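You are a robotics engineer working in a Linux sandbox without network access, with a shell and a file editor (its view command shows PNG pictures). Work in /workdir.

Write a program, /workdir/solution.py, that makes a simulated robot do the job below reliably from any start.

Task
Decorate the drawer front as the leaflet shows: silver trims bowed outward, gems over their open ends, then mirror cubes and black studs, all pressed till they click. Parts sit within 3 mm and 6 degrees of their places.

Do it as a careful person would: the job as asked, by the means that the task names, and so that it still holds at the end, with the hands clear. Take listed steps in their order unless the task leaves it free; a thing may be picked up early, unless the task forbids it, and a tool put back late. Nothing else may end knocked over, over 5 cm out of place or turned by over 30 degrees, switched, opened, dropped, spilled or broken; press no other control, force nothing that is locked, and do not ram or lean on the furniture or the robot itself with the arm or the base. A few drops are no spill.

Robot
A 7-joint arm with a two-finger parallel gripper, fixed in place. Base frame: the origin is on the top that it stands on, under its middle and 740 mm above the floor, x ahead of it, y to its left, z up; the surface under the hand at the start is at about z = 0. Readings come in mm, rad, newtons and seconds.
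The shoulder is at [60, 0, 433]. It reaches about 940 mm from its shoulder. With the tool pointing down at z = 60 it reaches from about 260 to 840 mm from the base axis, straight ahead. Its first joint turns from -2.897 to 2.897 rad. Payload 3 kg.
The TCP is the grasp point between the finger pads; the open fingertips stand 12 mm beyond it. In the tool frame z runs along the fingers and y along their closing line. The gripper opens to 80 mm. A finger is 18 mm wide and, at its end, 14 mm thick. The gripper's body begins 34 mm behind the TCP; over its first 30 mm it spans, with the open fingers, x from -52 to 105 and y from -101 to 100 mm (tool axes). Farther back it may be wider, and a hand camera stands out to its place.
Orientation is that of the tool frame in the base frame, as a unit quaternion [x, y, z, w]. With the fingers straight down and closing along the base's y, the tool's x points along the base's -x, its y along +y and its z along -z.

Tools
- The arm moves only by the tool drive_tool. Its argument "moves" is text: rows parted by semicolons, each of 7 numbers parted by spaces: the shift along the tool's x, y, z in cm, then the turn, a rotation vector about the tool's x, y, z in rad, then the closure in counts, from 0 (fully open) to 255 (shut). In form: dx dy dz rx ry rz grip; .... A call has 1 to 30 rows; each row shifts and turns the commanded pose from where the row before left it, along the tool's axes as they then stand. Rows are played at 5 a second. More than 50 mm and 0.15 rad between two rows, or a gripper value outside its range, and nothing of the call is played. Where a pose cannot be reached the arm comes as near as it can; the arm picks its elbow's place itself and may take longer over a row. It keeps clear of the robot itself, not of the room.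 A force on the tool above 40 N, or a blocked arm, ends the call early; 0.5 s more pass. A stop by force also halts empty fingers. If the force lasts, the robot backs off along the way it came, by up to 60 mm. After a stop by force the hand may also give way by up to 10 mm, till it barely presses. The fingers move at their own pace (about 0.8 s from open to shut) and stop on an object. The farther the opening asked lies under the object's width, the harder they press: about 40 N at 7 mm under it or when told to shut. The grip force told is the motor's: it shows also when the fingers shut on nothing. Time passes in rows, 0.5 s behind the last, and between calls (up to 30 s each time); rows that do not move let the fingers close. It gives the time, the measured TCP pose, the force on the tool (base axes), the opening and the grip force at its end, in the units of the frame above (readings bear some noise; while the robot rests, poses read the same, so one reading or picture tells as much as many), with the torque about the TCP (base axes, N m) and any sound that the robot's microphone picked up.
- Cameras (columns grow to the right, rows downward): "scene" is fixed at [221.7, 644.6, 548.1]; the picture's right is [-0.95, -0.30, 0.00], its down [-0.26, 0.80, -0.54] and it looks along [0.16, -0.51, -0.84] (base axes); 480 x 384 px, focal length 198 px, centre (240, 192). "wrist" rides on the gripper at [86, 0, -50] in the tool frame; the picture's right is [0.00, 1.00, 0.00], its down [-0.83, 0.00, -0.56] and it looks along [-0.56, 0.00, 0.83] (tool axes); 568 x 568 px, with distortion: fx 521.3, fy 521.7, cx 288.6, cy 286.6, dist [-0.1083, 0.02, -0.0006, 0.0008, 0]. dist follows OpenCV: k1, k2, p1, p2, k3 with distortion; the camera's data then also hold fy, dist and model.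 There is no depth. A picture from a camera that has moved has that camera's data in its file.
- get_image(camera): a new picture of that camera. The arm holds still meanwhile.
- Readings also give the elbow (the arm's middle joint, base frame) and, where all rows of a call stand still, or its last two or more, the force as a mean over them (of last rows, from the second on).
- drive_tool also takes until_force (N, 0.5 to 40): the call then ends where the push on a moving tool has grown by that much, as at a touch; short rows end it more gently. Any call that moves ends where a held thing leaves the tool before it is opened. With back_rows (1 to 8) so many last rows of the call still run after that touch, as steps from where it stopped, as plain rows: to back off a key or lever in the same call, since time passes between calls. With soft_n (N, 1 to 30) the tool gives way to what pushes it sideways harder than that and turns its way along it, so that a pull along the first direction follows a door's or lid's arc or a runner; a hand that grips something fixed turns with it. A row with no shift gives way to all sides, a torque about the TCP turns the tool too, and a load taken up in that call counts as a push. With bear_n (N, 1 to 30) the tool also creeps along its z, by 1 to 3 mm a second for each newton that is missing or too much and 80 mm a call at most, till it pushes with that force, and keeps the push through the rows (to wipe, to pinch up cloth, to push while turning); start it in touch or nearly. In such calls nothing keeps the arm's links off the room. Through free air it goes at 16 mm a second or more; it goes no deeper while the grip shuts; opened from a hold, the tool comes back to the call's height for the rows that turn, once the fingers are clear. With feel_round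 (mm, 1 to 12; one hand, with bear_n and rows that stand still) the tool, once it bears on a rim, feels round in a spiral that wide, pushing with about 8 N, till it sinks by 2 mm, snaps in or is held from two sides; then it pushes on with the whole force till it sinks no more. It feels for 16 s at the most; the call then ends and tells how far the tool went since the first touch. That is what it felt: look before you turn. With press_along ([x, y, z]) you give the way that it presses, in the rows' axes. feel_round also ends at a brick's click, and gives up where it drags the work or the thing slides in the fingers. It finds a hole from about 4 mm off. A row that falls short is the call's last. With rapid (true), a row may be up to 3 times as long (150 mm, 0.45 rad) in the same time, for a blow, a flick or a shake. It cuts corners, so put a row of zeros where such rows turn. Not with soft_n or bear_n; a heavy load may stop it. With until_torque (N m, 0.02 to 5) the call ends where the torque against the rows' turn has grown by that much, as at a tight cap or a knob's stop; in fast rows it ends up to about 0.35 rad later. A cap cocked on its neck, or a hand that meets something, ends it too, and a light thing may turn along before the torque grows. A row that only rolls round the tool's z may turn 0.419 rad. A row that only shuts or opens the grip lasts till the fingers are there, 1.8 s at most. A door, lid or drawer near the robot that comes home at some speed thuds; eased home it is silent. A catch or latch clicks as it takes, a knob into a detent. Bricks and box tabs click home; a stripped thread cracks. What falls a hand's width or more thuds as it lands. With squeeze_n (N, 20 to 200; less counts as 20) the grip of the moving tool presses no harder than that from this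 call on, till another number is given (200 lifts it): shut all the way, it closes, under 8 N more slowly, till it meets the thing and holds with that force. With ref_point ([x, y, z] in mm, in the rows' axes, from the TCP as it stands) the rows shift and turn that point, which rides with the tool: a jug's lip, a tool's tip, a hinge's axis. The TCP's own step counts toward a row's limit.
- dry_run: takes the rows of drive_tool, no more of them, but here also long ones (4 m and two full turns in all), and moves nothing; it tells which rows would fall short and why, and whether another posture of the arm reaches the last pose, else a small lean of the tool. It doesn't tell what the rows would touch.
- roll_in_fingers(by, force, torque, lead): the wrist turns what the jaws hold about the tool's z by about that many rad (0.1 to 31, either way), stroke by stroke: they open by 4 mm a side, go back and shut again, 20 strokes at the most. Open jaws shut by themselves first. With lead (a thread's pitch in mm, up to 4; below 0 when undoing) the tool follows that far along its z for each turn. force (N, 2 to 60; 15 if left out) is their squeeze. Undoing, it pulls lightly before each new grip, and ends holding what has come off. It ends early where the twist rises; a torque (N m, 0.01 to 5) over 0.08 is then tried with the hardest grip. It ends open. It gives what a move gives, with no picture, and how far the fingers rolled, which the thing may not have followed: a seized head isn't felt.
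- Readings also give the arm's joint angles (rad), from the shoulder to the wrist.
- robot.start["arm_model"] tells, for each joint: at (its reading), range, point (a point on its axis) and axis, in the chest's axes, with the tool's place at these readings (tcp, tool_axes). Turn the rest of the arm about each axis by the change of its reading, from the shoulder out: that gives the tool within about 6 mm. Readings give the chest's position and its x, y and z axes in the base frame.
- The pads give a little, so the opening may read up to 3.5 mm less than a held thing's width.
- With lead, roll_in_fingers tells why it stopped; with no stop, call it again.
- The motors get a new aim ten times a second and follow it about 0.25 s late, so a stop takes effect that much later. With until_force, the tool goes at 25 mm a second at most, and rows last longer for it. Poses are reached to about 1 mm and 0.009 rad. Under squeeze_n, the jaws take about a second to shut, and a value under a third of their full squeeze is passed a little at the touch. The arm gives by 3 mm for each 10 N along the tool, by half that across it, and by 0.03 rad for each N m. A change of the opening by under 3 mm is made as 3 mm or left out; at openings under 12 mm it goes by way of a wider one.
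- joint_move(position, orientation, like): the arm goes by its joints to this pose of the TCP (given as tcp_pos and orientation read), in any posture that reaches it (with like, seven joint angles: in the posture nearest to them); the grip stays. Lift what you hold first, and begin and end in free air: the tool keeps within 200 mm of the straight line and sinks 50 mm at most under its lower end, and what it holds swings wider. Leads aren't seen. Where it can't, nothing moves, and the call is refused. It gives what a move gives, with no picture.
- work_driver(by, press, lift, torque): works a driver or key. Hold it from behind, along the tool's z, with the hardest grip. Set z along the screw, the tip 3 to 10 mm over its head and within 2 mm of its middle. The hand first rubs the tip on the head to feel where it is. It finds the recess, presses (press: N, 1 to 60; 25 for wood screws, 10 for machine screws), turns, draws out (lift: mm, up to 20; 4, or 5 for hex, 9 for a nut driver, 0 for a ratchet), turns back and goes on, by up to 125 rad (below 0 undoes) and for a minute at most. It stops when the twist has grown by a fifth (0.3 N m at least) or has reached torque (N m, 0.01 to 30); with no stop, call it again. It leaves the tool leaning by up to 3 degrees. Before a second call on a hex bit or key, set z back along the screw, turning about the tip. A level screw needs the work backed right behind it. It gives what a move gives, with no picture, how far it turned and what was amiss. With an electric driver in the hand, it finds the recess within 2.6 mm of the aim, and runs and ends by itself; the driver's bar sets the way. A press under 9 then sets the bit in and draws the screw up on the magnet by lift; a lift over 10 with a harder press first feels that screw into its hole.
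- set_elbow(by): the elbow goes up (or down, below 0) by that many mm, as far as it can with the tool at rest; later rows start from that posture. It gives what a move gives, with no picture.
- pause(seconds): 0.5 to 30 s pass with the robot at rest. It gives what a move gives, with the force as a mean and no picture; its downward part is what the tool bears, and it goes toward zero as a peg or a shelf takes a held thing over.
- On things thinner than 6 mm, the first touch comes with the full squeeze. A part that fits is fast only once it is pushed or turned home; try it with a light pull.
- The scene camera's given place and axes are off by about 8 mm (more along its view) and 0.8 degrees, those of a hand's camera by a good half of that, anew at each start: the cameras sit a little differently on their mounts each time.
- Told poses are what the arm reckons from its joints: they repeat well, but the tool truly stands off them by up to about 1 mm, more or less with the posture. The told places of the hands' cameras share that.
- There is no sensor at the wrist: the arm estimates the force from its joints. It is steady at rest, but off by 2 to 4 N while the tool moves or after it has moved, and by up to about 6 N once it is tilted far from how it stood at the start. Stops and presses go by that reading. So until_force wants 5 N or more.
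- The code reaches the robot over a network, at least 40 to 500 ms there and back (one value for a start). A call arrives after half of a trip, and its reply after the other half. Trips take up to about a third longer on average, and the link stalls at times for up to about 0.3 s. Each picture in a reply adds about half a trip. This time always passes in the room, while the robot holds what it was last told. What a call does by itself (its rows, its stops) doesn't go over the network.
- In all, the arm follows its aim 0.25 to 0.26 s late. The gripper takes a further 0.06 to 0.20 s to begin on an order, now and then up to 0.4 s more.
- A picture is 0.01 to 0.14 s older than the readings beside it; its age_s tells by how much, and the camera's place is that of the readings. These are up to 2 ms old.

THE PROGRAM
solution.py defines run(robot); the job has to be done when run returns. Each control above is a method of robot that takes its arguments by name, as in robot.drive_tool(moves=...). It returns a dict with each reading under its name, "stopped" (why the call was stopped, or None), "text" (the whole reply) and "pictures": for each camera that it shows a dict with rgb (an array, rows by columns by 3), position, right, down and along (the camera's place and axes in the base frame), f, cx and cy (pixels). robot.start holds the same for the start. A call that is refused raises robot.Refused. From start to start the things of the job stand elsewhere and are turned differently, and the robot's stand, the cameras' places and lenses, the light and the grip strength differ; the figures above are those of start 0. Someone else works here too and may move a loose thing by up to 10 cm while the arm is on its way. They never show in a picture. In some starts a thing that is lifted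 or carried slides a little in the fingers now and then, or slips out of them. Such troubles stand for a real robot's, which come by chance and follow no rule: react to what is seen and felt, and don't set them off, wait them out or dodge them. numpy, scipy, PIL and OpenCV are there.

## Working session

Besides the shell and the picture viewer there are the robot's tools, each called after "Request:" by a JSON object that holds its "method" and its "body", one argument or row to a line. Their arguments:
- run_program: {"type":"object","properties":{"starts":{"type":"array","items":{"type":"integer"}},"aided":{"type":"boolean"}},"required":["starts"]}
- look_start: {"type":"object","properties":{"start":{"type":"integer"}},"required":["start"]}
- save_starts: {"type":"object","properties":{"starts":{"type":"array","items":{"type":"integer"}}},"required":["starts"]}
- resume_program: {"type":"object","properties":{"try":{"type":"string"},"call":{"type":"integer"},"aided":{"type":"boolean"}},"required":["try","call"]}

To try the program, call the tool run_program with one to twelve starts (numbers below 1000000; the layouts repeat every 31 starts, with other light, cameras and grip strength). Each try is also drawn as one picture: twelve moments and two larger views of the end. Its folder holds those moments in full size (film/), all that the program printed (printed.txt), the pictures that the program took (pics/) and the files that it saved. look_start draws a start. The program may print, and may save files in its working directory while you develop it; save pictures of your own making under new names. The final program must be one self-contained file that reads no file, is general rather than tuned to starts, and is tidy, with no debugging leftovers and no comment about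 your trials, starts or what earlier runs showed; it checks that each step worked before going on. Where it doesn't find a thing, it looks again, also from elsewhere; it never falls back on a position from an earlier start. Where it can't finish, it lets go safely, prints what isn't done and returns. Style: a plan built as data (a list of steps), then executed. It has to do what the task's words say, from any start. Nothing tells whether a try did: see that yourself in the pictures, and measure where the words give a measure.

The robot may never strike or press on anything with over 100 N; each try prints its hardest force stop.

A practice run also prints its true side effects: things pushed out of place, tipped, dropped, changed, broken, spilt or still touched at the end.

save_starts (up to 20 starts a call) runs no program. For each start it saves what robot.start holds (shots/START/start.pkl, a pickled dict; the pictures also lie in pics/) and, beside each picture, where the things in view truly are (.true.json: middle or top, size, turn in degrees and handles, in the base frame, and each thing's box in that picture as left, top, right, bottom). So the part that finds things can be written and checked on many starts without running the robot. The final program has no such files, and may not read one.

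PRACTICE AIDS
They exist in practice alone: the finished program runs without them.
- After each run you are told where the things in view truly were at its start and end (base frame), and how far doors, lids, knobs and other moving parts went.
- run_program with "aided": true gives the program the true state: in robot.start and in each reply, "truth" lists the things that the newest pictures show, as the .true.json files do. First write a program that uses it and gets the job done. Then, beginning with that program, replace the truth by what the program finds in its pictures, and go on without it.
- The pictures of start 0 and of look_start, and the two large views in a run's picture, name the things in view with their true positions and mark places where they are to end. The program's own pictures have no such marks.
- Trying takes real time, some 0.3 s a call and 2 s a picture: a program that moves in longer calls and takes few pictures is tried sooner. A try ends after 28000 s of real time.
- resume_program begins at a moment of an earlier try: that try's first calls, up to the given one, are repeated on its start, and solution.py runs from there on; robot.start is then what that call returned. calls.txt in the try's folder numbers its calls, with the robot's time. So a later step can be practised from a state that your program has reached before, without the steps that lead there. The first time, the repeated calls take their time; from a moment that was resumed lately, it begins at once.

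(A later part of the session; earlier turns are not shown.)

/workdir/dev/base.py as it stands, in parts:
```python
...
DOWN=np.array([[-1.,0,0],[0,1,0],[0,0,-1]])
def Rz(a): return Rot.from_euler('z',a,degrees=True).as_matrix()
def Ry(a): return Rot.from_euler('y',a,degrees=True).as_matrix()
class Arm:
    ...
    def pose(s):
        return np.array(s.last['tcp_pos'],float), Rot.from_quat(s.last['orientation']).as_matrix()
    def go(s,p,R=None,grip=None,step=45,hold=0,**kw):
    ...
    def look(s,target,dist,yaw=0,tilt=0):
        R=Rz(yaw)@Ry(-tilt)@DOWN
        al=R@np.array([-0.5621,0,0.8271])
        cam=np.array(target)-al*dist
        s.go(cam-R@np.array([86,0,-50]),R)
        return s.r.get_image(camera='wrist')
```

View /workdir/dev/b.png

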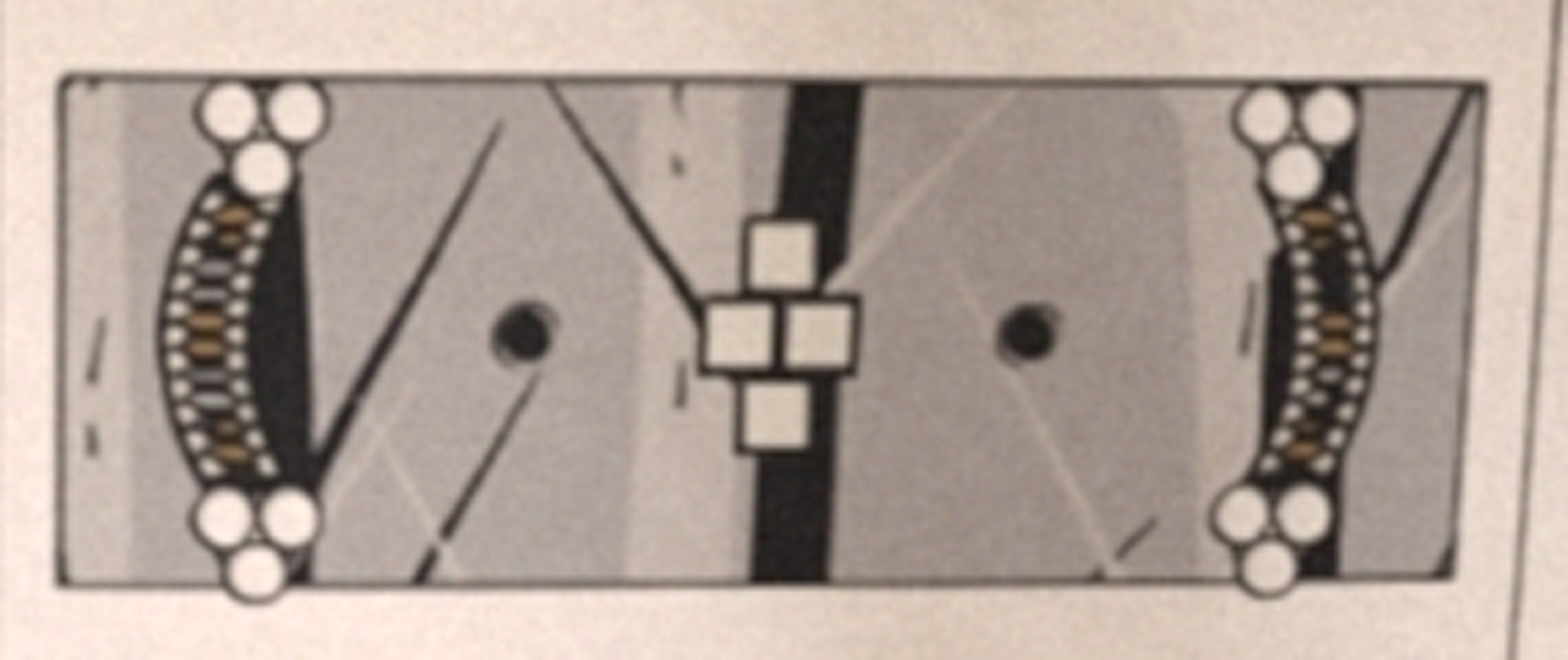

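View /workdir/dev/a.png

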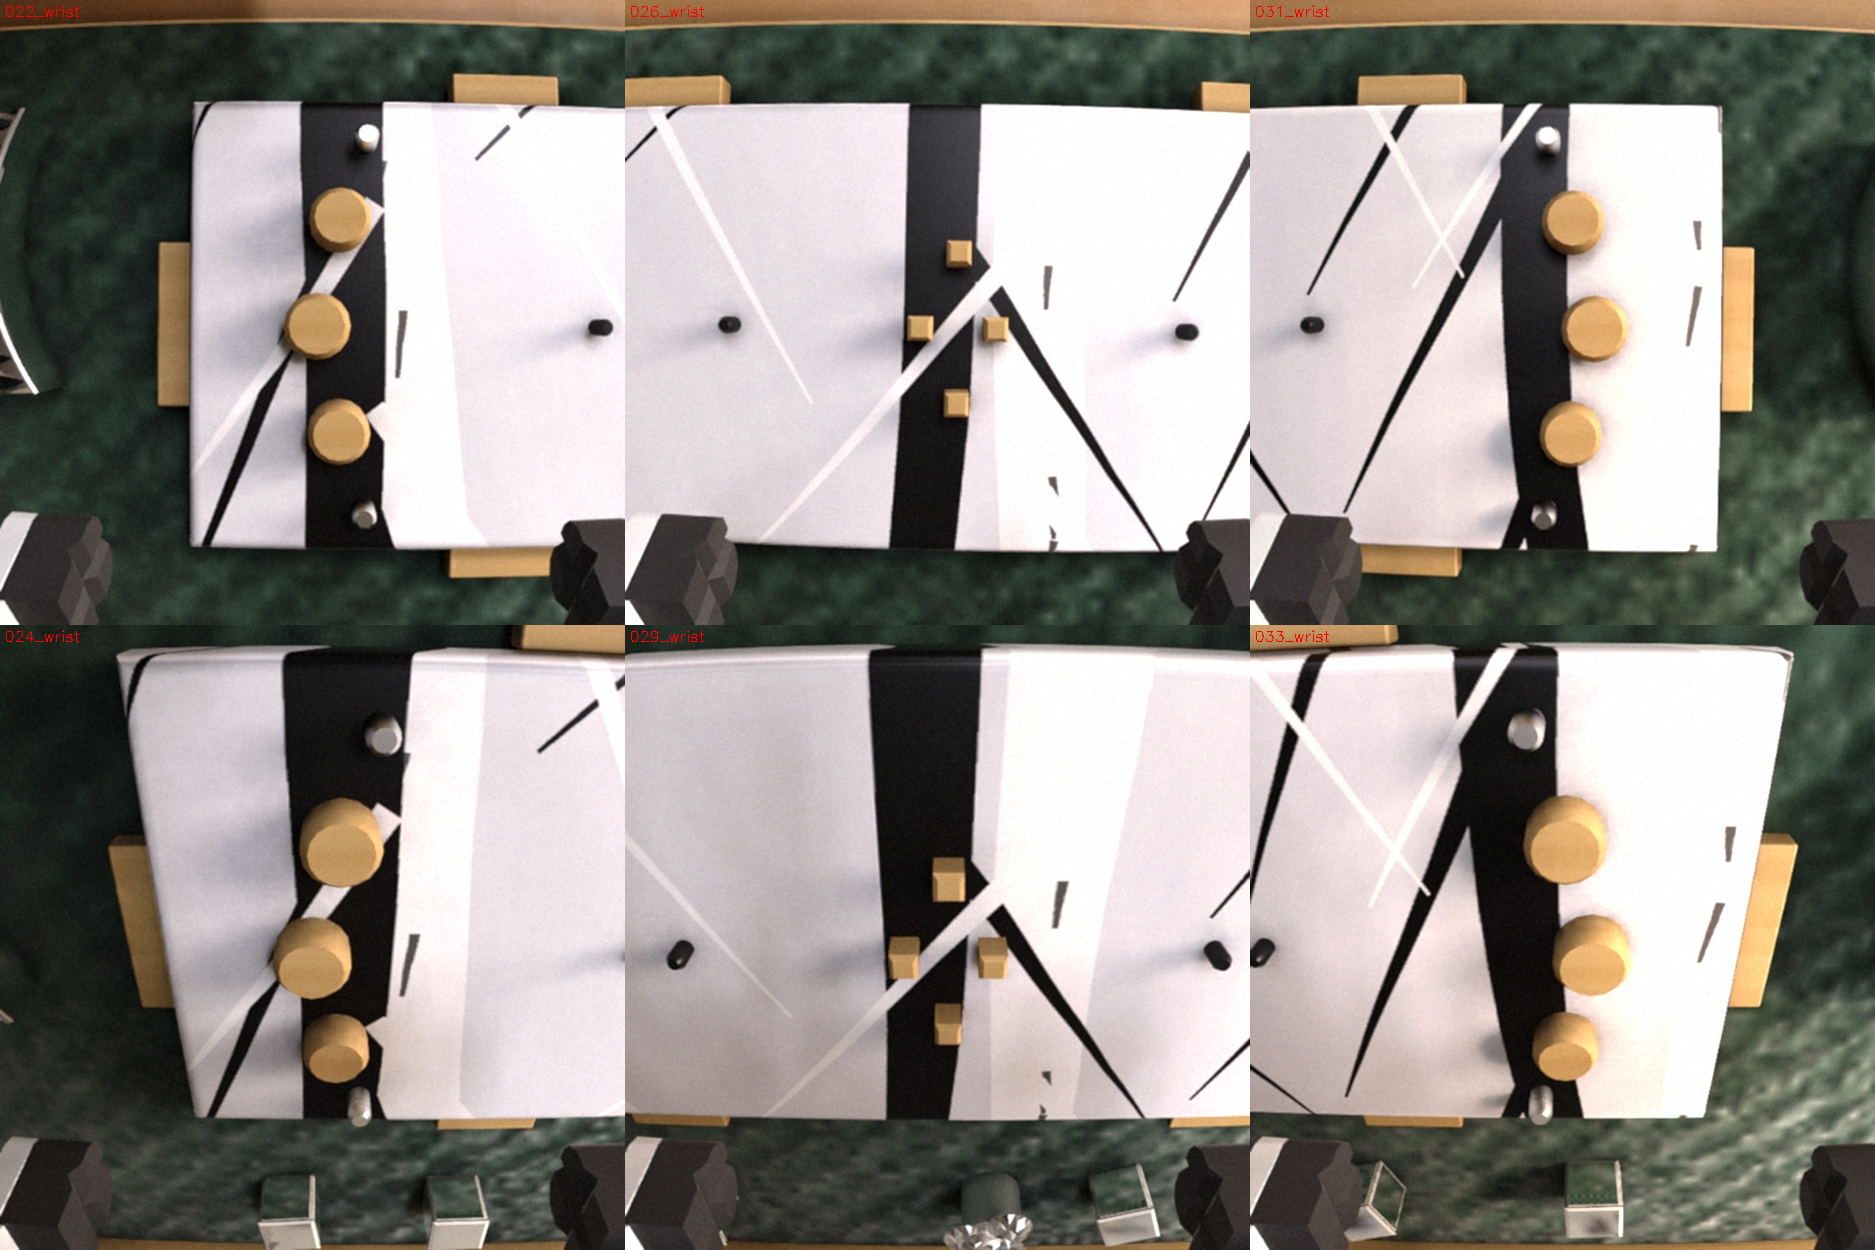

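View /workdir/dev/c.png

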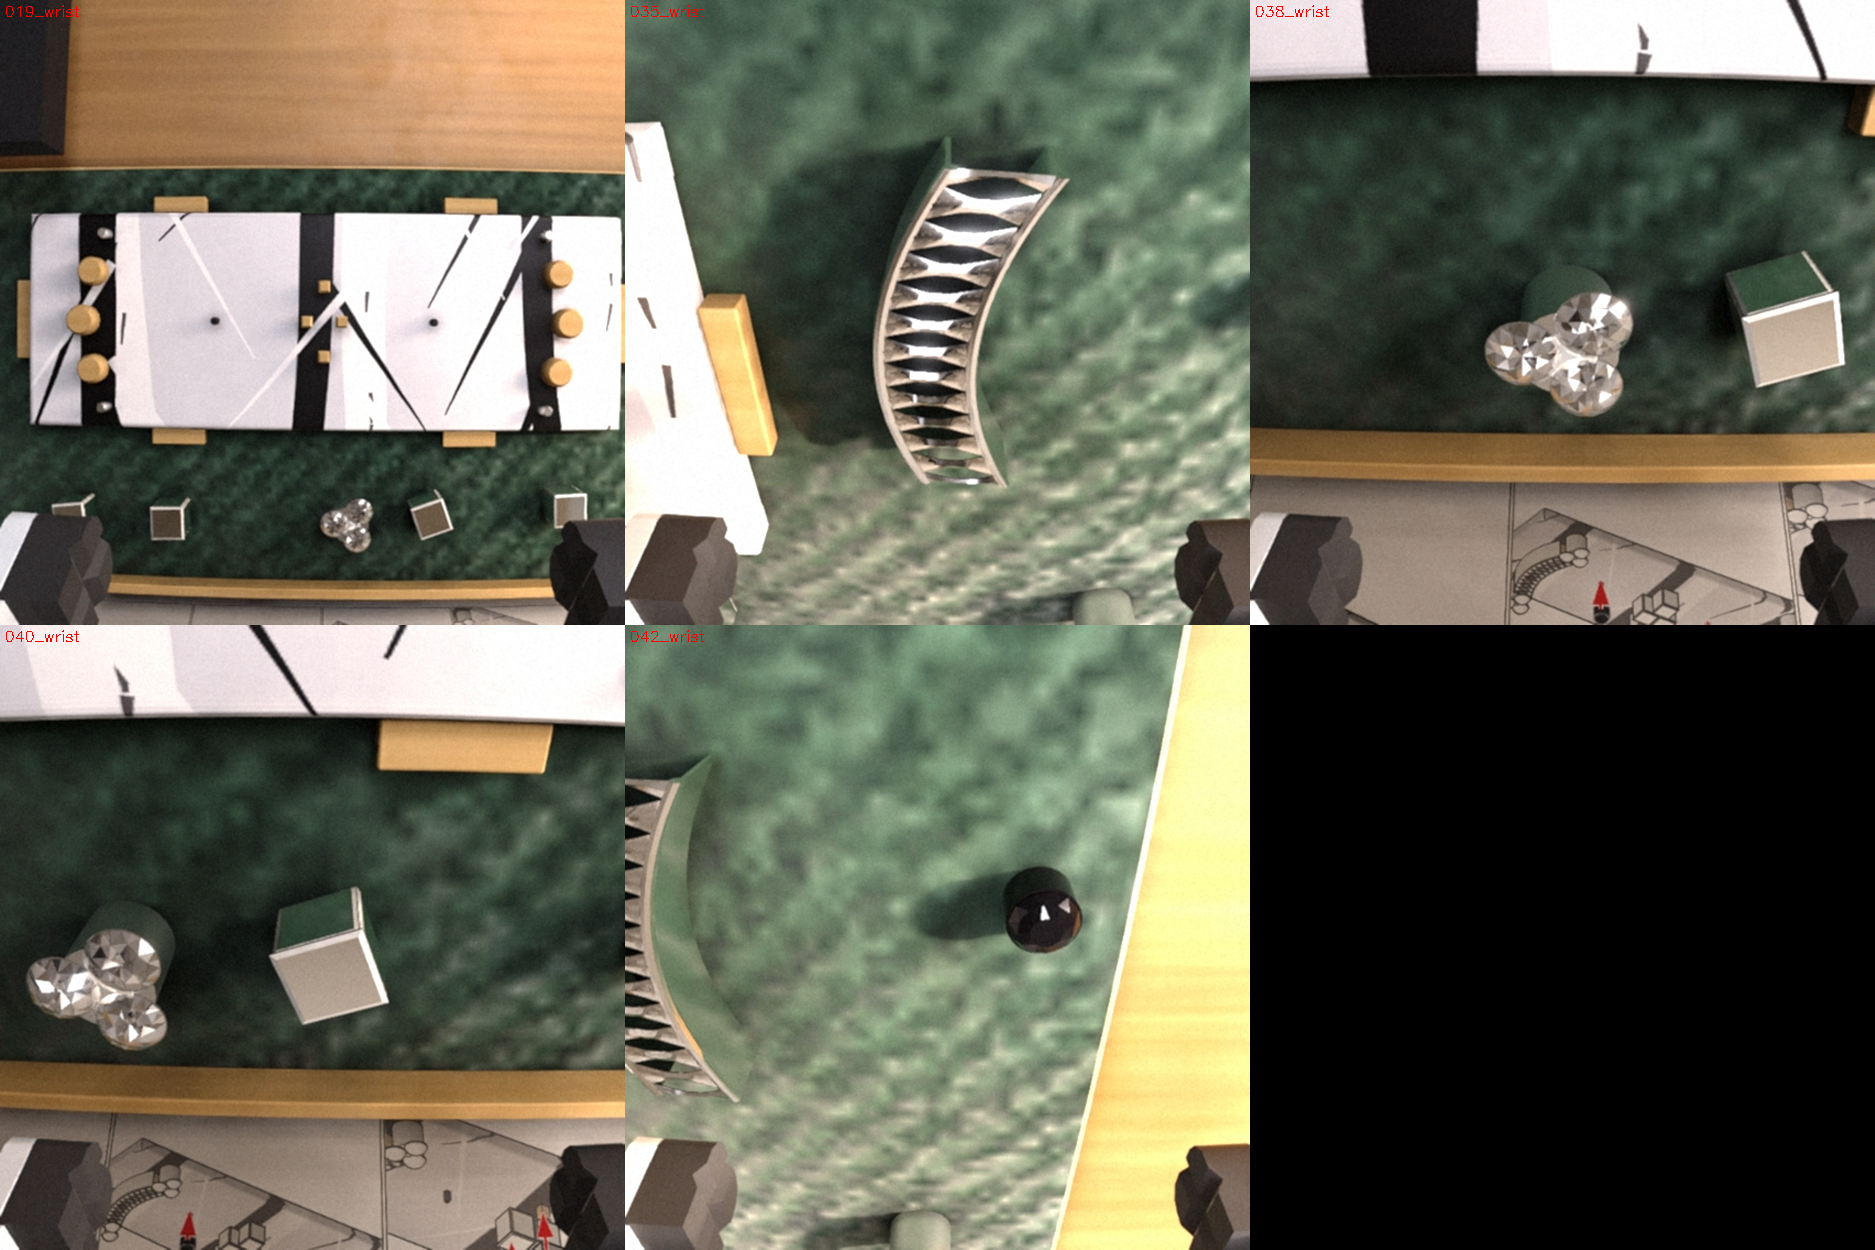

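```bash
cd /workdir; cat dev/base.py > solution.py; cat >> solution.py <<'E'
def dry(a,pts):
    p0,R0=a.pose(); rows=[]
    for p,R in pts:
        p=np.array(p,float)
        rv=Rot.from_matrix(R0.T@R).as_rotvec(); d=R0.T@(p-p0)/10
        rows.append(' '.join('%.4f'%v for v in [*d,*rv])+' 0'); p0,R0=p,R
    return a.r.dry_run(moves=';'.join(rows))
def run(robot):
    a=Arm(robot)
    a.go([350,100,250],DOWN)
    first=True
    for xy in ([192,75],[192,-25],[225,-40],[236,45],[260,70],[163,-170],[95,-223],[75,-267],[227,801],[861,277],[408,770]):
        for yaw in (0,90,-90,170):
            R=Rz(yaw)@DOWN
            r=dry(a,[([*xy,120],R),([*xy,45],R)])
            if first: print(r); first=False
            print(xy,yaw,r['text'])
    for t,yaw,tilt in (([130,0,50],0,-34),([100,120,50],0,-34),([100,-150,50],0,-34)):
        a.go([400,0,300],DOWN)
        a.look(t,400,0,-75); print(a.last['text'])
    robot.get_image(camera='scene')
E
```

```text
(no output)
```

Request:
{"method": "run_program", "body": {
  "starts": [24]
}}

```text
start 24: the program ran to its end; ended at 22 s after 55 calls; force stops 0; side effects: none; picture: runs/005_start24/film.png
truly, at the start (base frame, mm): bowed trim middle [234.0, 445.0, 22.0], turned -94.0 degrees; bowed trim middle [236.0, -155.0, 22.0], turned -86.0 degrees; gem plug middle [419.0, -191.0, 25.0], turned -136.0 degrees; gem plug middle [324.0, -188.0, 25.0], turned 5.0 degrees; mirror cube middle [399.0, 173.0, 22.0], turned -51.0 degrees; mirror cube middle [410.0, 30.0, 22.0], turned -88.0 degrees; mirror cube middle [412.0, -83.0, 22.0], turned 159.0 degrees; leaflet middle [582.0, 30.0, 133.0], turned -89.0 degrees; green project board middle [305.0, 145.0, 13.0], turned -90.0 degrees; drawer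 front middle [260.0, 145.0, 24.0], turned -90.0 degrees
truly, at the end (base frame, mm): bowed trim middle [234.0, 445.0, 22.0], turned -94.0 degrees; bowed trim middle [236.0, -155.0, 22.0], turned -86.0 degrees; gem plug middle [419.0, -191.0, 25.0], turned -136.0 degrees; gem plug middle [324.0, -188.0, 25.0], turned 5.0 degrees; mirror cube middle [412.0, -83.0, 22.0], turned 159.0 degrees; black gem stud middle [244.0, -221.0, 19.0], turned 75.0 degrees; leaflet middle [582.0, 30.0, 133.0], turned -89.0 degrees; drawer front middle [260.0, 145.0, 24.0], turned -90.0 degrees; green project board middle [305.0, 145.0, 13.0], turned -90.0 degrees
; short by 49.0 mm and 0.14 rad; no clear posture reaches the last pose from here)
[861, 277] 170 would fall short: row 1, 2 (row 1: the arm is stretched; short by 49.0 mm and 0.244 rad; no clear posture reaches the last pose from here)
[408, 770] 0 would fall short: row 1, 2 (row 1: the arm is stretched; short by 49.0 mm and 0.0 rad; no clear posture reaches the last pose from here)
[408, 770] 90 would fall short: row 1, 2 (row 1: the arm is stretched; short by 49.0 mm and 0.105 rad; no clear posture reaches the last pose from here)
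[408, 770] -90 would fall short: row 1, 2 (row 1: joint 7 at its end (1 is at the shoulder); short by 86.0 mm and 0.192 rad; no clear posture reaches the last pose from here)
[408, 770] 170 would fall short: row 1, 2 (row 1: the arm is stretched; short by 50.0 mm and 0.209 rad; no clear posture reaches the last pose from here)
t: 11.3
tcp_pos: [372.9, 0.9, 270.7]
orientation: [0.002, 0.891, 0.001, -0.454]
ft_force: [0.0, -1.4, -0.1]
torque: [0.16, -0.16, -0.01]
grip_width: 80.1
grasp_force: 0.0
joint angles: [0.003, 0.183, -0.003, 2.34, 0.005, 1.56, 0.002]
elbow: [198.9, 0.0, 729.1]
joints allow a turn about the tool's z of: [2.094, -3.665]
the forearm leant on something, up to 119 N
chest position: [-0.1, 0.0, 432.9]
chest axes: [[1.0, 0.0, 0.0004], [0.0, 1.0, 0.0], [-0.0004, 0.0, 1.0]]
hardest press of base, trunk or arm so far: 117 N
stops so far: 1
stopped in row 9: the arm was blocked (forearm on something outside); the commanded pose is now the measured one
t: 16.2
tcp_pos: [336.4, 120.4, 257.2]
orientation: [-0.003, 0.793, 0.0, -0.609]
ft_force: [-0.8, -2.3, -1.7]
torque: [-0.01, -0.12, -0.15]
grip_width: 80.1
grasp_force: 0.1
joint angles: [0.122, 0.424, 0.117, 2.203, 0.209, 1.806, 0.152]
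elbow: [262.1, 35.0, 687.1]
joints allow a turn about the tool's z of: [2.094, -4.887]
chest position: [0.0, 0.0, 432.9]
chest axes: [[1.0, 0.0, 0.0], [0.0, 1.0, 0.0], [0.0, 0.0, 1.0]]
hardest press of base, trunk or arm so far: 117 N
stops so far: 1
t: 21.7
tcp_pos: [335.3, -150.6, 255.8]
orientation: [0.002, 0.794, 0.003, -0.607]
ft_force: [-0.2, -2.1, -2.1]
torque: [0.07, 0.1, -0.15]
grip_width: 80.1
grasp_force: 0.1
joint angles: [-0.145, 0.442, -0.152, 2.182, -0.255, 1.796, -0.199]
elbow: [265.1, -43.1, 684.0]
joints allow a turn about the tool's z of: [3.316, -4.538]
chest position: [0.0, 0.0, 432.9]
chest axes: [[1.0, 0.0, 0.0], [0.0, 1.0, 0.0], [0.0, 0.0, 1.0]]
hardest press of base, trunk or arm so far: 117 N
stops so far: 1
```

```bash
cd /workdir; head -50 runs/005_start24/printed.txt | cut -c1-330; ls runs/005_start24/pics
```

```text
{'stopped': None, 'text': "would fall short: row 1, 2 (row 1: the arm would meet the robot's body; short by 162.0 mm and 0.0 rad; no clear posture reaches the last pose from here; it does with the tool turned by [-0.367, 0.367, 0.0] rad about the base axes)", 'would fall short': "row 1, 2 (row 1: the arm would meet the robot's b
[192, 75] 0 would fall short: row 1, 2 (row 1: the arm would meet the robot's body; short by 162.0 mm and 0.0 rad; no clear posture reaches the last pose from here; it does with the tool turned by [-0.367, 0.367, 0.0] rad about the base axes)
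[192, 75] 90 would fall short: row 1, 2 (row 1: the arm would meet the robot's body; short by 161.0 mm and 1.222 rad; no clear posture reaches the last pose from here)
[192, 75] -90 would fall short: row 1, 2 (row 1: the arm would meet the robot's body; short by 161.0 mm and 1.239 rad; no clear posture reaches the last pose from here)
[192, 75] 170 would fall short: row 1, 2 (row 1: the arm would meet the robot's body; short by 161.0 mm and 2.321 rad; no clear posture reaches the last pose from here; it does with the tool turned by [-0.157, 0.209, 0.0] rad about the base axes)
[192, -25] 0 would fall short: row 1, 2 (row 1: the arm would meet the robot's body; short by 186.0 mm and 0.0 rad; no clear posture reaches the last pose from here)
[192, -25] 90 would fall short: row 1, 2 (row 1: the arm would meet the robot's body; short by 186.0 mm and 1.204 rad; no clear posture reaches the last pose from here)
[192, -25] -90 would fall short: row 1, 2 (row 1: the arm would meet the robot's body; short by 186.0 mm and 1.222 rad; no clear posture reaches the last pose from here)
[192, -25] 170 would fall short: row 1, 2 (row 1: the arm would meet the robot's body; short by 186.0 mm and 2.304 rad; no clear posture reaches the last pose from here; it does with the tool turned by [-0.157, 0.209, 0.0] rad about the base axes)
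[225, -40] 0 would fall short: row 1, 2 (row 1: the arm would meet the robot's body; short by 164.0 mm and 0.0 rad; no clear posture reaches the last pose from here; it does with the tool turned by [0.0, 0.524, 0.0] rad about the base axes)
[225, -40] 90 would fall short: row 1, 2 (row 1: the arm would meet the robot's body; short by 164.0 mm and 1.117 rad; no clear posture reaches the last pose from here; it does with the tool turned by [0.0, 0.524, 0.0] rad about the base axes)
[225, -40] -90 would fall short: row 1, 2 (row 1: the arm would meet the robot's body; short by 163.0 mm and 1.117 rad; no clear posture reaches the last pose from here; it does with the tool turned by [0.0, 0.524, 0.0] rad about the base axes)
[225, -40] 170 would fall short: row 1, 2 (row 1: the arm would meet the robot's body; short by 164.0 mm and 2.147 rad; another posture of the arm reaches the last pose)
[236, 45] 0 would fall short: row 1, 2 (row 1: joint 4 at its end (1 is at the shoulder); short by 112.0 mm and 0.0 rad; no clear posture reaches the last pose from here; it does with the tool turned by [-0.367, 0.367, 0.0] rad about the base axes)
[236, 45] 90 would fall short: row 1, 2 (row 1: the arm would meet the robot's body; short by 111.0 mm and 0.96 rad; no clear posture reaches the last pose from here; it does with the tool turned by [0.0, 0.262, 0.0] rad about the base axes)
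[236, 45] -90 would fall short: row 1, 2 (row 1: the arm would meet the robot's body; short by 111.0 mm and 0.96 rad; no clear posture reaches the last pose from here; it does with the tool turned by [0.0, 0.262, 0.0] rad about the base axes)
[236, 45] 170 would fall short: row 1, 2 (row 1: the arm would meet the robot's body; short by 111.0 mm and 1.815 rad; another posture of the arm reaches the last pose)
[260, 70] 0 every row is in reach
[260, 70] 90 every row is in reach
[260, 70] -90 every row is in reach
[260, 70] 170 would fall short: row 2 (row 2: the arm would meet the robot's body; short by 74.0 mm and 0.0 rad; another posture of the arm reaches the last pose)
[163, -170] 0 would fall short: row 1, 2 (row 1: the arm would meet the robot's body; short by 296.0 mm and 0.0 rad; no clear posture reaches the last pose from here; it does with the tool turned by [-0.192, 0.192, 0.0] rad about the base axes)
[163, -170] 90 would fall short: row 1, 2 (row 1: the arm would meet the robot's body; short by 297.0 mm and 1.326 rad; no clear posture reaches the last pose from here; it does with the tool turned by [-0.192, 0.192, 0.0] rad about the base axes)
[163, -170] -90 would fall short: row 1, 2 (row 1: the arm would meet the robot's body; short by 297.0 mm and 1.326 rad; another posture of the arm reaches the last pose)
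[163, -170] 170 would fall short: row 1, 2 (row 1: the arm would meet the robot's body; short by 296.0 mm and 2.496 rad; another posture of the arm reaches the last pose)
[95, -223] 0 would fall short: row 1, 2 (row 1: the arm would meet the robot's body; short by 382.0 mm and 0.0 rad; no clear posture reaches the last pose from here; it does with the tool turned by [0.192, 0.192, 0.0] rad about the base axes)
[95, -223] 90 would fall short: row 1, 2 (row 1: the arm would meet the robot's body; short by 381.0 mm and 1.396 rad; another posture of the arm reaches the last pose)
[95, -223] -90 would fall short: row 1, 2 (row 1: the arm would meet the robot's body; short by 381.0 mm and 1.396 rad; no clear posture reaches the last pose from here; it does with the tool turned by [0.192, 0.192, 0.0] rad about the base axes)
[95, -223] 170 would fall short: row 1, 2 (row 1: the arm would meet the robot's body; short by 381.0 mm and 2.618 rad; no clear posture reaches the last pose from here; it does with the tool turned by [0.262, -0.052, 0.0] rad about the base axes)
[75, -267] 0 would fall short: row 1, 2 (row 1: the arm would meet the robot's body; short by 425.0 mm and 0.0 rad; another posture of the arm reaches the last pose)
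[75, -267] 90 would fall short: row 1, 2 (row 1: the arm would meet the robot's body; short by 426.0 mm and 1.414 rad; another posture of the arm reaches the last pose)
[75, -267] -90 would fall short: row 1, 2 (row 1: the arm would meet the robot's body; short by 426.0 mm and 1.414 rad; another posture of the arm reaches the last pose)
[75, -267] 170 would fall short: row 1, 2 (row 1: the arm would meet the robot's body; short by 426.0 mm and 2.635 rad; another posture of the arm reaches the last pose)
[227, 801] 0 would fall short: row 1, 2 (row 1: the arm is stretched; short by 20.0 mm and 0.0 rad; no clear posture reaches the last pose from here)
[227, 801] 90 would fall short: row 1, 2 (row 1: the arm is stretched; short by 21.0 mm and 0.035 rad; no clear posture reaches the last pose from here)
[227, 801] -90 would fall short: row 1, 2 (row 1: joint 7 at its end (1 is at the shoulder); short by 114.0 mm and 0.262 rad; no clear posture reaches the last pose from here)
[227, 801] 170 would fall short: row 1, 2 (row 1: the arm is stretched; short by 21.0 mm and 0.087 rad; no clear posture reaches the last pose from here)
[861, 277] 0 would fall short: row 1, 2 (row 1: the arm is stretched; short by 49.0 mm and 0.0 rad; no clear posture reaches the last pose from here)
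[861, 277] 90 would fall short: row 1, 2 (row 1: the arm is stretched; short by 49.0 mm and 0.122 rad; no clear posture reaches the last pose from here)
[861, 277] -90 would fall short: row 1, 2 (row 1: the arm is stretched; short by 49.0 mm and 0.14 rad; no clear posture reaches the last pose from here)
[861, 277] 170 would fall short: row 1, 2 (row 1: the arm is stretched; short by 49.0 mm and 0.244 rad; no clear posture reaches the last pose from here)
[408, 770] 0 would fall short: row 1, 2 (row 1: the arm is stretched; short by 49.0 mm and 0.0 rad; no clear posture reaches the last pose from here)
[408, 770] 90 would fall short: row 1, 2 (row 1: the arm is stretched; short by 49.0 mm and 0.105 rad; no clear posture reaches the last pose from here)
[408, 770] -90 would fall short: row 1, 2 (row 1: joint 7 at its end (1 is at the shoulder); short by 86.0 mm and 0.192 rad; no clear posture reaches the last pose from here)
[408, 770] 170 would fall short: row 1, 2 (row 1: the arm is stretched; short by 50.0 mm and 0.209 rad; no clear posture reaches the last pose from here)
t: 11.3
tcp_pos: [372.9, 0.9, 270.7]
orientation: [0.002, 0.891, 0.001, -0.454]
ft_force: [0.0, -1.4, -0.1]
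torque: [0.16, -0.16, -0.01]
000_scene.json
000_scene.png
000_wrist.json
000_wrist.png
050_wrist.json
050_wrist.png
053_wrist.json
053_wrist.png
058_wrist.json
058_wrist.png
059_scene.json
059_scene.png
```

View /workdir/runs/005_start24/film.png

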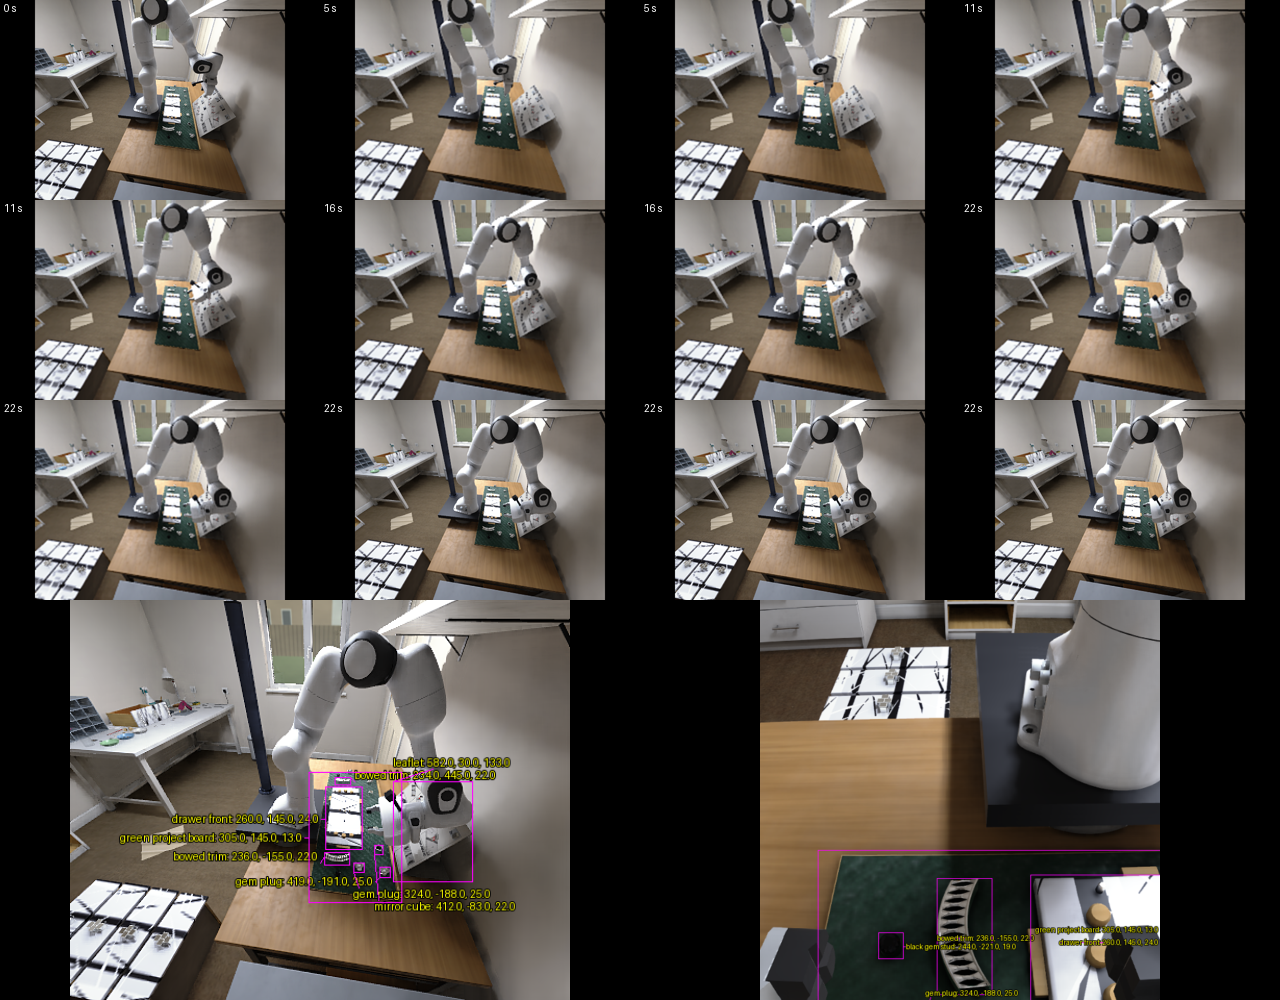

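```bash
cd /workdir; python3 - <<'E'
import json,pickle,cv2,numpy as np
crops=[]
for s in range(31):
    for c in('scene',):
        for t in json.load(open(f'shots/{s}/pics/000_{c}.true.json'))['things']:
            if t['tilt']!=0 or (t['foot_top_z'][0]!=10 and t['name'] not in('leaflet','green project board')):
                print(s,t)
                if 'box' in t:
                    d=pickle.load(open(f'shots/{s}/start.pkl','rb'))
                    im=cv2.copyMakeBorder(d['pictures'][c]['rgb'][:,:,::-1],30,30,30,30,0);b=t['box'];x=(b[0]+b[2])//2+30;y=(b[1]+b[3])//2+30
                    cr=cv2.resize(im[y-20:y+20,x-20:x+20],(240,240),interpolation=cv2.INTER_CUBIC);cv2.putText(cr,str(s),(3,20),0,.7,(0,0,255),2);crops.append(cr)
while len(crops)%6: crops.append(crops[0]*0)
cv2.imwrite('dev/a.png',np.vstack([np.hstack(crops[i:i+6]) for i in range(0,len(crops),6)]))
E
```

```text
3 {'name': 'black gem stud', 'centre': [696.0, 368.0, 9.0], 'size': [20.0, 20.0, 18.0], 'yaw': 165.0, 'tilt': 0, 'foot_top_z': [0.0, 18.0]}
4 {'name': 'gem plug', 'centre': [347.0, -233.0, 13.0], 'size': [40.0, 38.0, 31.0], 'yaw': -7.0, 'tilt': 83, 'foot_top_z': [-15.0, 42.0], 'box': [371, 169, 381, 178]}
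5 {'name': 'gem plug', 'centre': [268.0, -119.0, 18.0], 'size': [40.0, 38.0, 31.0], 'yaw': -150.0, 'tilt': 70, 'foot_top_z': [-11.0, 47.0], 'box': [263, 249, 275, 261]}
6 {'name': 'black gem stud', 'centre': [211.0, 793.0, 9.0], 'size': [20.0, 20.0, 18.0], 'yaw': -54.0, 'tilt': 0, 'foot_top_z': [0.0, 18.0], 'box': [249, 307, 258, 318]}
8 {'name': 'black gem stud', 'centre': [235.0, 725.0, 9.0], 'size': [20.0, 20.0, 18.0], 'yaw': 2.0, 'tilt': 0, 'foot_top_z': [0.0, 18.0], 'box': [184, 270, 191, 276]}
9 {'name': 'gem plug', 'centre': [273.0, -124.0, 13.0], 'size': [40.0, 38.0, 31.0], 'yaw': 11.0, 'tilt': 83, 'foot_top_z': [-15.0, 42.0], 'box': [313, 91, 324, 102]}
12 {'name': 'gem plug', 'centre': [284.0, -177.0, 13.0], 'size': [40.0, 38.0, 31.0], 'yaw': -23.0, 'tilt': 83, 'foot_top_z': [-15.0, 42.0], 'box': [284, 132, 291, 139]}
15 {'name': 'gem plug', 'centre': [299.0, -228.0, 13.0], 'size': [40.0, 38.0, 31.0], 'yaw': 11.0, 'tilt': 83, 'foot_top_z': [-15.0, 42.0], 'box': [163, 284, 179, 302]}
16 {'name': 'gem plug', 'centre': [317.0, -215.0, 13.0], 'size': [40.0, 38.0, 31.0], 'yaw': -19.0, 'tilt': 83, 'foot_top_z': [-15.0, 42.0], 'box': [285, 257, 297, 269]}
18 {'name': 'gem plug', 'centre': [268.0, -231.0, 13.0], 'size': [40.0, 38.0, 31.0], 'yaw': 7.0, 'tilt': 83, 'foot_top_z': [-15.0, 42.0], 'box': [223, 64, 232, 75]}
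21 {'name': 'gem plug', 'centre': [408.0, -117.0, 13.0], 'size': [40.0, 38.0, 31.0], 'yaw': 39.0, 'tilt': 83, 'foot_top_z': [-15.0, 42.0], 'box': [370, 153, 383, 165]}
26 {'name': 'gem plug', 'centre': [236.0, -335.0, 18.0], 'size': [40.0, 38.0, 31.0], 'yaw': 97.0, 'tilt': 72, 'foot_top_z': [-10.0, 46.0], 'box': [294, 170, 302, 178]}
27 {'name': 'gem plug', 'centre': [297.0, -162.0, 13.0], 'size': [40.0, 38.0, 31.0], 'yaw': -32.0, 'tilt': 83, 'foot_top_z': [-15.0, 42.0], 'box': [372, 158, 384, 168]}
30 {'name': 'black gem stud', 'centre': [253.0, 746.0, 9.0], 'size': [20.0, 20.0, 18.0], 'yaw': 128.0, 'tilt': 0, 'foot_top_z': [0.0, 18.0], 'box': [297, 284, 305, 292]}
```

View /workdir/dev/a.png

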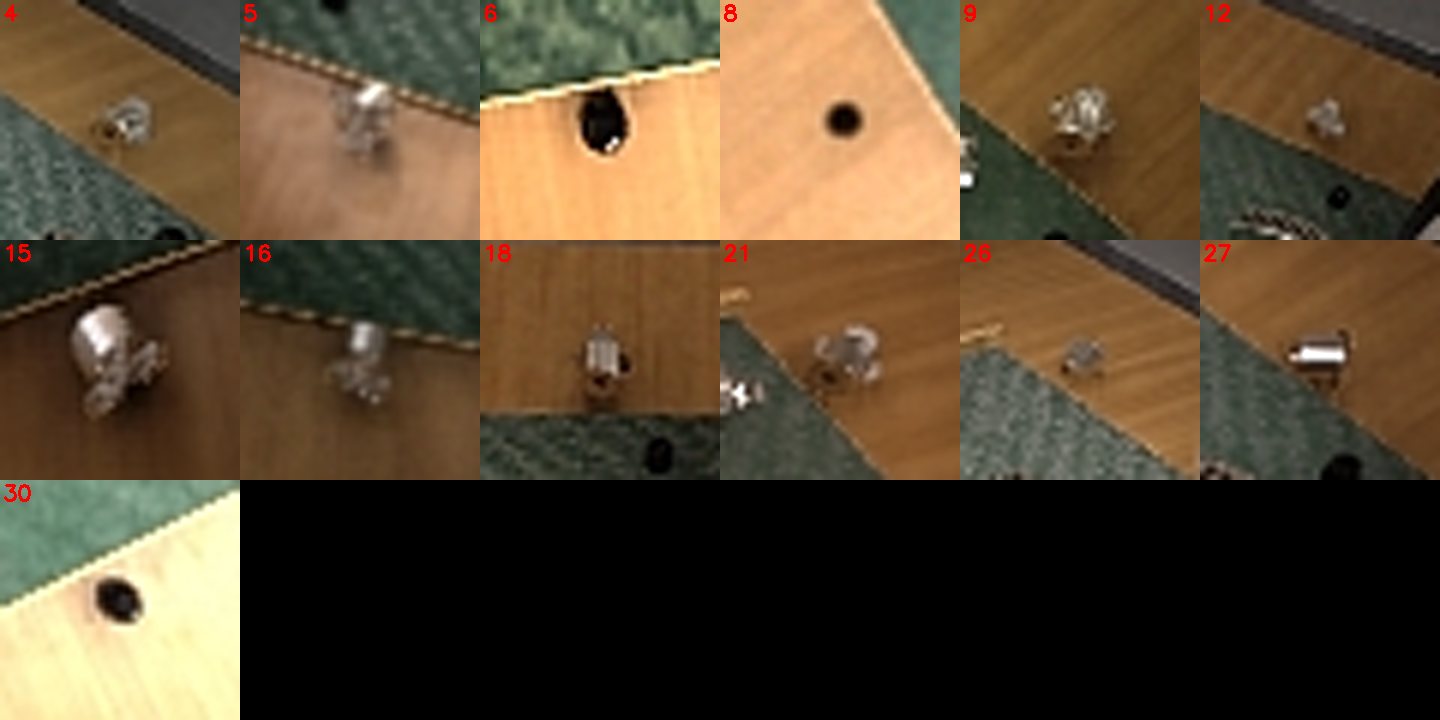

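```bash
cd /workdir; cat dev/base.py > solution.py; cat >> solution.py <<'E'
def Rx(a): return Rot.from_euler('x',a,degrees=True).as_matrix()
def run(robot):
    a=Arm(robot)
    sc=robot.start['pictures']['scene']
    a.go([200,450,330],Rz(60)@DOWN)
    # hand before the scene camera
    c=sc['position']+sc['along']*230
    print(c, sc['along'])
    for yaw in (-20,25,70,115,160):
        a.go(c+[0,0,-40],Rz(yaw)@DOWN); print(a.last['tcp_pos'],a.last['orientation'],a.last['stopped'])
        robot.get_image(camera='scene')
    a.go([20,560,200],Rz(90)@DOWN)
    # camera side down: tool points outward, camera toward the robot
    for yaw,tilts in ((90,(0,15,22,30,40)),(270,(-30,-45,-55,-62,-68))):
        a.go([20,620,130],Rz(90)@DOWN)
        if yaw==270:
            a.go([20,620,130],Rz(180)@DOWN); a.go([20,620,130],Rz(270)@DOWN)
        for t in tilts:
            R=Rz(yaw)@Ry(-t)@DOWN
            a.go([20,640,110],R); a.go([20,640,75],R)
            r=a.go([20,640,0],R,step=5,until_force=6)
            print(yaw,t,r['tcp_pos'],r['orientation'],r['ft_force'],r['torque'],r['joint angles'],r['stopped'])
            a.go([20,640,110],R)
E
```

```text
(no output)
```

Request:
{"method": "run_program", "body": {
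  "starts": [1],
  "aided": true
}}

```text
start 1: the program ran to its end; ended at 81 s after 56 calls; force stops 2, the hardest at 40 N; side effects: none; picture: runs/006_start1/film.png
truly, at the start (base frame, mm): bowed trim middle [234.0, 695.0, 22.0], turned -94.0 degrees; bowed trim middle [236.0, 95.0, 22.0], turned -86.0 degrees; gem plug middle [406.0, 417.0, 25.0], turned -124.0 degrees; gem plug middle [398.0, 768.0, 25.0], turned -177.0 degrees; gem plug middle [354.0, 34.0, 25.0], turned -62.0 degrees; gem plug middle [446.0, 71.0, 25.0], turned -42.0 degrees; mirror cube middle [399.0, 579.0, 22.0], turned -178.0 degrees; mirror cube middle [404.0, 475.0, 22.0], turned 110.0 degrees; mirror cube middle [410.0, 280.0, 22.0], turned -88.0 degrees; mirror cube middle [410.0, 205.0, 22.0], turned -83.0 degrees; black gem stud middle [227.0, 801.0, 19.0], turned -93.0 degrees; black gem stud middle [225.0, 10.0, 19.0], turned -90.0 degrees; leaflet middle [577.0, 395.0, 133.0], turned -90.0 degrees; green project board middle [305.0, 395.0, 13.0], turned -90.0 degrees; drawer front middle [260.0, 395.0, 24.0], turned -90.0 degrees
truly, at the end (base frame, mm): bowed trim middle [234.0, 695.0, 22.0], turned -94.0 degrees; bowed trim middle [236.0, 95.0, 22.0], turned -86.0 degrees; gem plug middle [406.0, 417.0, 25.0], turned -124.0 degrees; gem plug middle [398.0, 768.0, 25.0], turned -177.0 degrees; gem plug middle [354.0, 34.0, 25.0], turned -62.0 degrees; mirror cube middle [399.0, 579.0, 22.0], turned -178.0 degrees; mirror cube middle [404.0, 475.0, 22.0], turned 110.0 degrees; black gem stud middle [227.0, 801.0, 19.0], turned -93.0 degrees; black gem stud middle [225.0, 10.0, 19.0], turned -90.0 degrees; drawer front middle [260.0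, 395.0, 24.0], turned -90.0 degrees; green project board middle [305.0, 395.0, 13.0], turned -90.0 degrees
0.002] None
[185.2, 460.1, 322.7] [0.843, -0.537, 0.002, -0.003] None
[185.2, 460.9, 321.9] [0.985, -0.174, 0.001, 0.001] None
90 0 [20.9, 640.3, 12.5] [0.709, -0.705, -0.001, 0.001] [0.6, 0.5, 0.7] [-0.09, 0.13, 0.09] [1.492, 1.025, 0.134, 1.67, -0.255, 0.464, 0.215] stopped in row 15: the force on the tool passed its limit at 40 N (the readings are from after the stop); the commanded pose is now the measured one
90 15 [20.4, 638.8, 14.4] [0.702, -0.7, -0.092, -0.09] [-1.2, 0.3, 2.5] [-0.14, -0.13, -0.06] [1.573, 1.002, 0.019, 1.833, -0.332, 0.054, 0.337] stopped in row 14: the force on the tool passed its limit at 40 N (the readings are from after the stop); the commanded pose is now the measured one
90 22 [19.9, 640.0, 14.7] [-0.693, 0.695, 0.134, 0.136] [-1.3, -1.8, 1.0] [0.07, -0.1, 0.0] [1.665, 1.023, -0.084, 1.873, -0.325, -0.143, 0.398] stopped in row 15: the force on the tool changed by as much as was asked; the commanded pose now lies on the row's line, as far along as the tool got
90 30 [20.3, 639.1, 15.0] [0.685, -0.681, -0.184, -0.182] [1.3, -0.4, 2.6] [-0.24, 0.12, 0.29] [1.765, 1.072, -0.183, 1.906, -0.255, -0.363, 0.405] stopped in row 14: the force on the tool changed by as much as was asked; the commanded pose now lies on the row's line, as far along as the tool got
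90 40 [19.6, 639.7, 51.6] [-0.664, 0.666, 0.24, 0.241] [1.0, -0.1, 1.0] [-0.08, 0.04, 0.13] [1.794, 1.037, -0.166, 1.995, -0.038, -0.571, 0.232] None
270 -30 [20.5, 639.4, 15.5] [0.683, 0.683, 0.184, -0.181] [-0.1, -1.4, 1.0] [0.14, 0.06, 0.08] [1.319, 1.077, 0.211, 1.611, -2.133, 0.106, -1.229] stopped in row 14: the force on the tool changed by as much as was asked; the commanded pose now lies on the row's line, as far along as the tool got
270 -45 [19.6, 639.5, 15.4] [0.653, 0.654, 0.271, -0.269] [1.2, -1.8, 2.9] [0.03, -0.01, 0.22] [1.093, 1.121, 0.497, 1.724, -2.782, 0.44, -0.813] stopped in row 14: the force on the tool changed by as much as was asked; the commanded pose now lies on the row's line, as far along as the tool got
270 -55 [19.1, 646.7, 41.7] [0.645, 0.627, 0.318, -0.299] [0.0, -0.7, -1.1] [0.02, -0.03, 0.11] [0.883, 1.182, 0.705, 1.831, -2.857, 0.641, -0.942] None
270 -62 [18.7, 644.7, 68.4] [0.638, 0.626, 0.325, -0.31] [1.1, -0.1, 0.6] [-0.03, -0.1, 0.1] [0.817, 1.152, 0.766, 1.895, -2.866, 0.66, -0.974] None
270 -68 [18.4, 644.9, 69.8] [0.638, 0.626, 0.325, -0.31] [0.0, -1.3, 0.2] [0.04, -0.13, 0.06] [0.817, 1.148, 0.768, 1.897, -2.862, 0.66, -0.976] None
```

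```bash
cd /workdir; P=runs/006_start1/pics; ls $P | grep png; head -8 runs/006_start1/printed.txt; python3 - <<'E'
import cv2,glob,numpy as np
fs=sorted(glob.glob('/workdir/runs/006_start1/pics/*scene.png'))[1:]
ims=[cv2.resize(cv2.imread(f)[0:260,80:400],None,fx=2,fy=2,interpolation=cv2.INTER_CUBIC) for f in fs]
ims.append(ims[0]*0)
cv2.imwrite('/workdir/dev/a.png',np.vstack([np.hstack(ims[:3]),np.hstack(ims[3:6])]))
E
```

```text
000_scene.png
000_wrist.png
004_scene.png
006_scene.png
008_scene.png
010_scene.png
012_scene.png
[185.528 460.503 362.192] [ 0.5636 -0.1639 -0.8096]
[186.4, 460.4, 322.4] [0.177, 0.984, 0.001, -0.001] None
[185.5, 460.7, 322.3] [-0.22, 0.976, 0.0, 0.0] None
[185.9, 460.6, 322.1] [-0.573, 0.82, 0.001, -0.002] None
[185.2, 460.1, 322.7] [0.843, -0.537, 0.002, -0.003] None
[185.2, 460.9, 321.9] [0.985, -0.174, 0.001, 0.001] None
90 0 [20.9, 640.3, 12.5] [0.709, -0.705, -0.001, 0.001] [0.6, 0.5, 0.7] [-0.09, 0.13, 0.09] [1.492, 1.025, 0.134, 1.67, -0.255, 0.464, 0.215] stopped in row 15: the force on the tool passed its limit at 40 N (the readings are from after the stop); the commanded pose is now the measured one
90 15 [20.4, 638.8, 14.4] [0.702, -0.7, -0.092, -0.09] [-1.2, 0.3, 2.5] [-0.14, -0.13, -0.06] [1.573, 1.002, 0.019, 1.833, -0.332, 0.054, 0.337] stopped in row 14: the force on the tool passed its limit at 40 N (the readings are from after the stop); the commanded pose is now the measured one
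```

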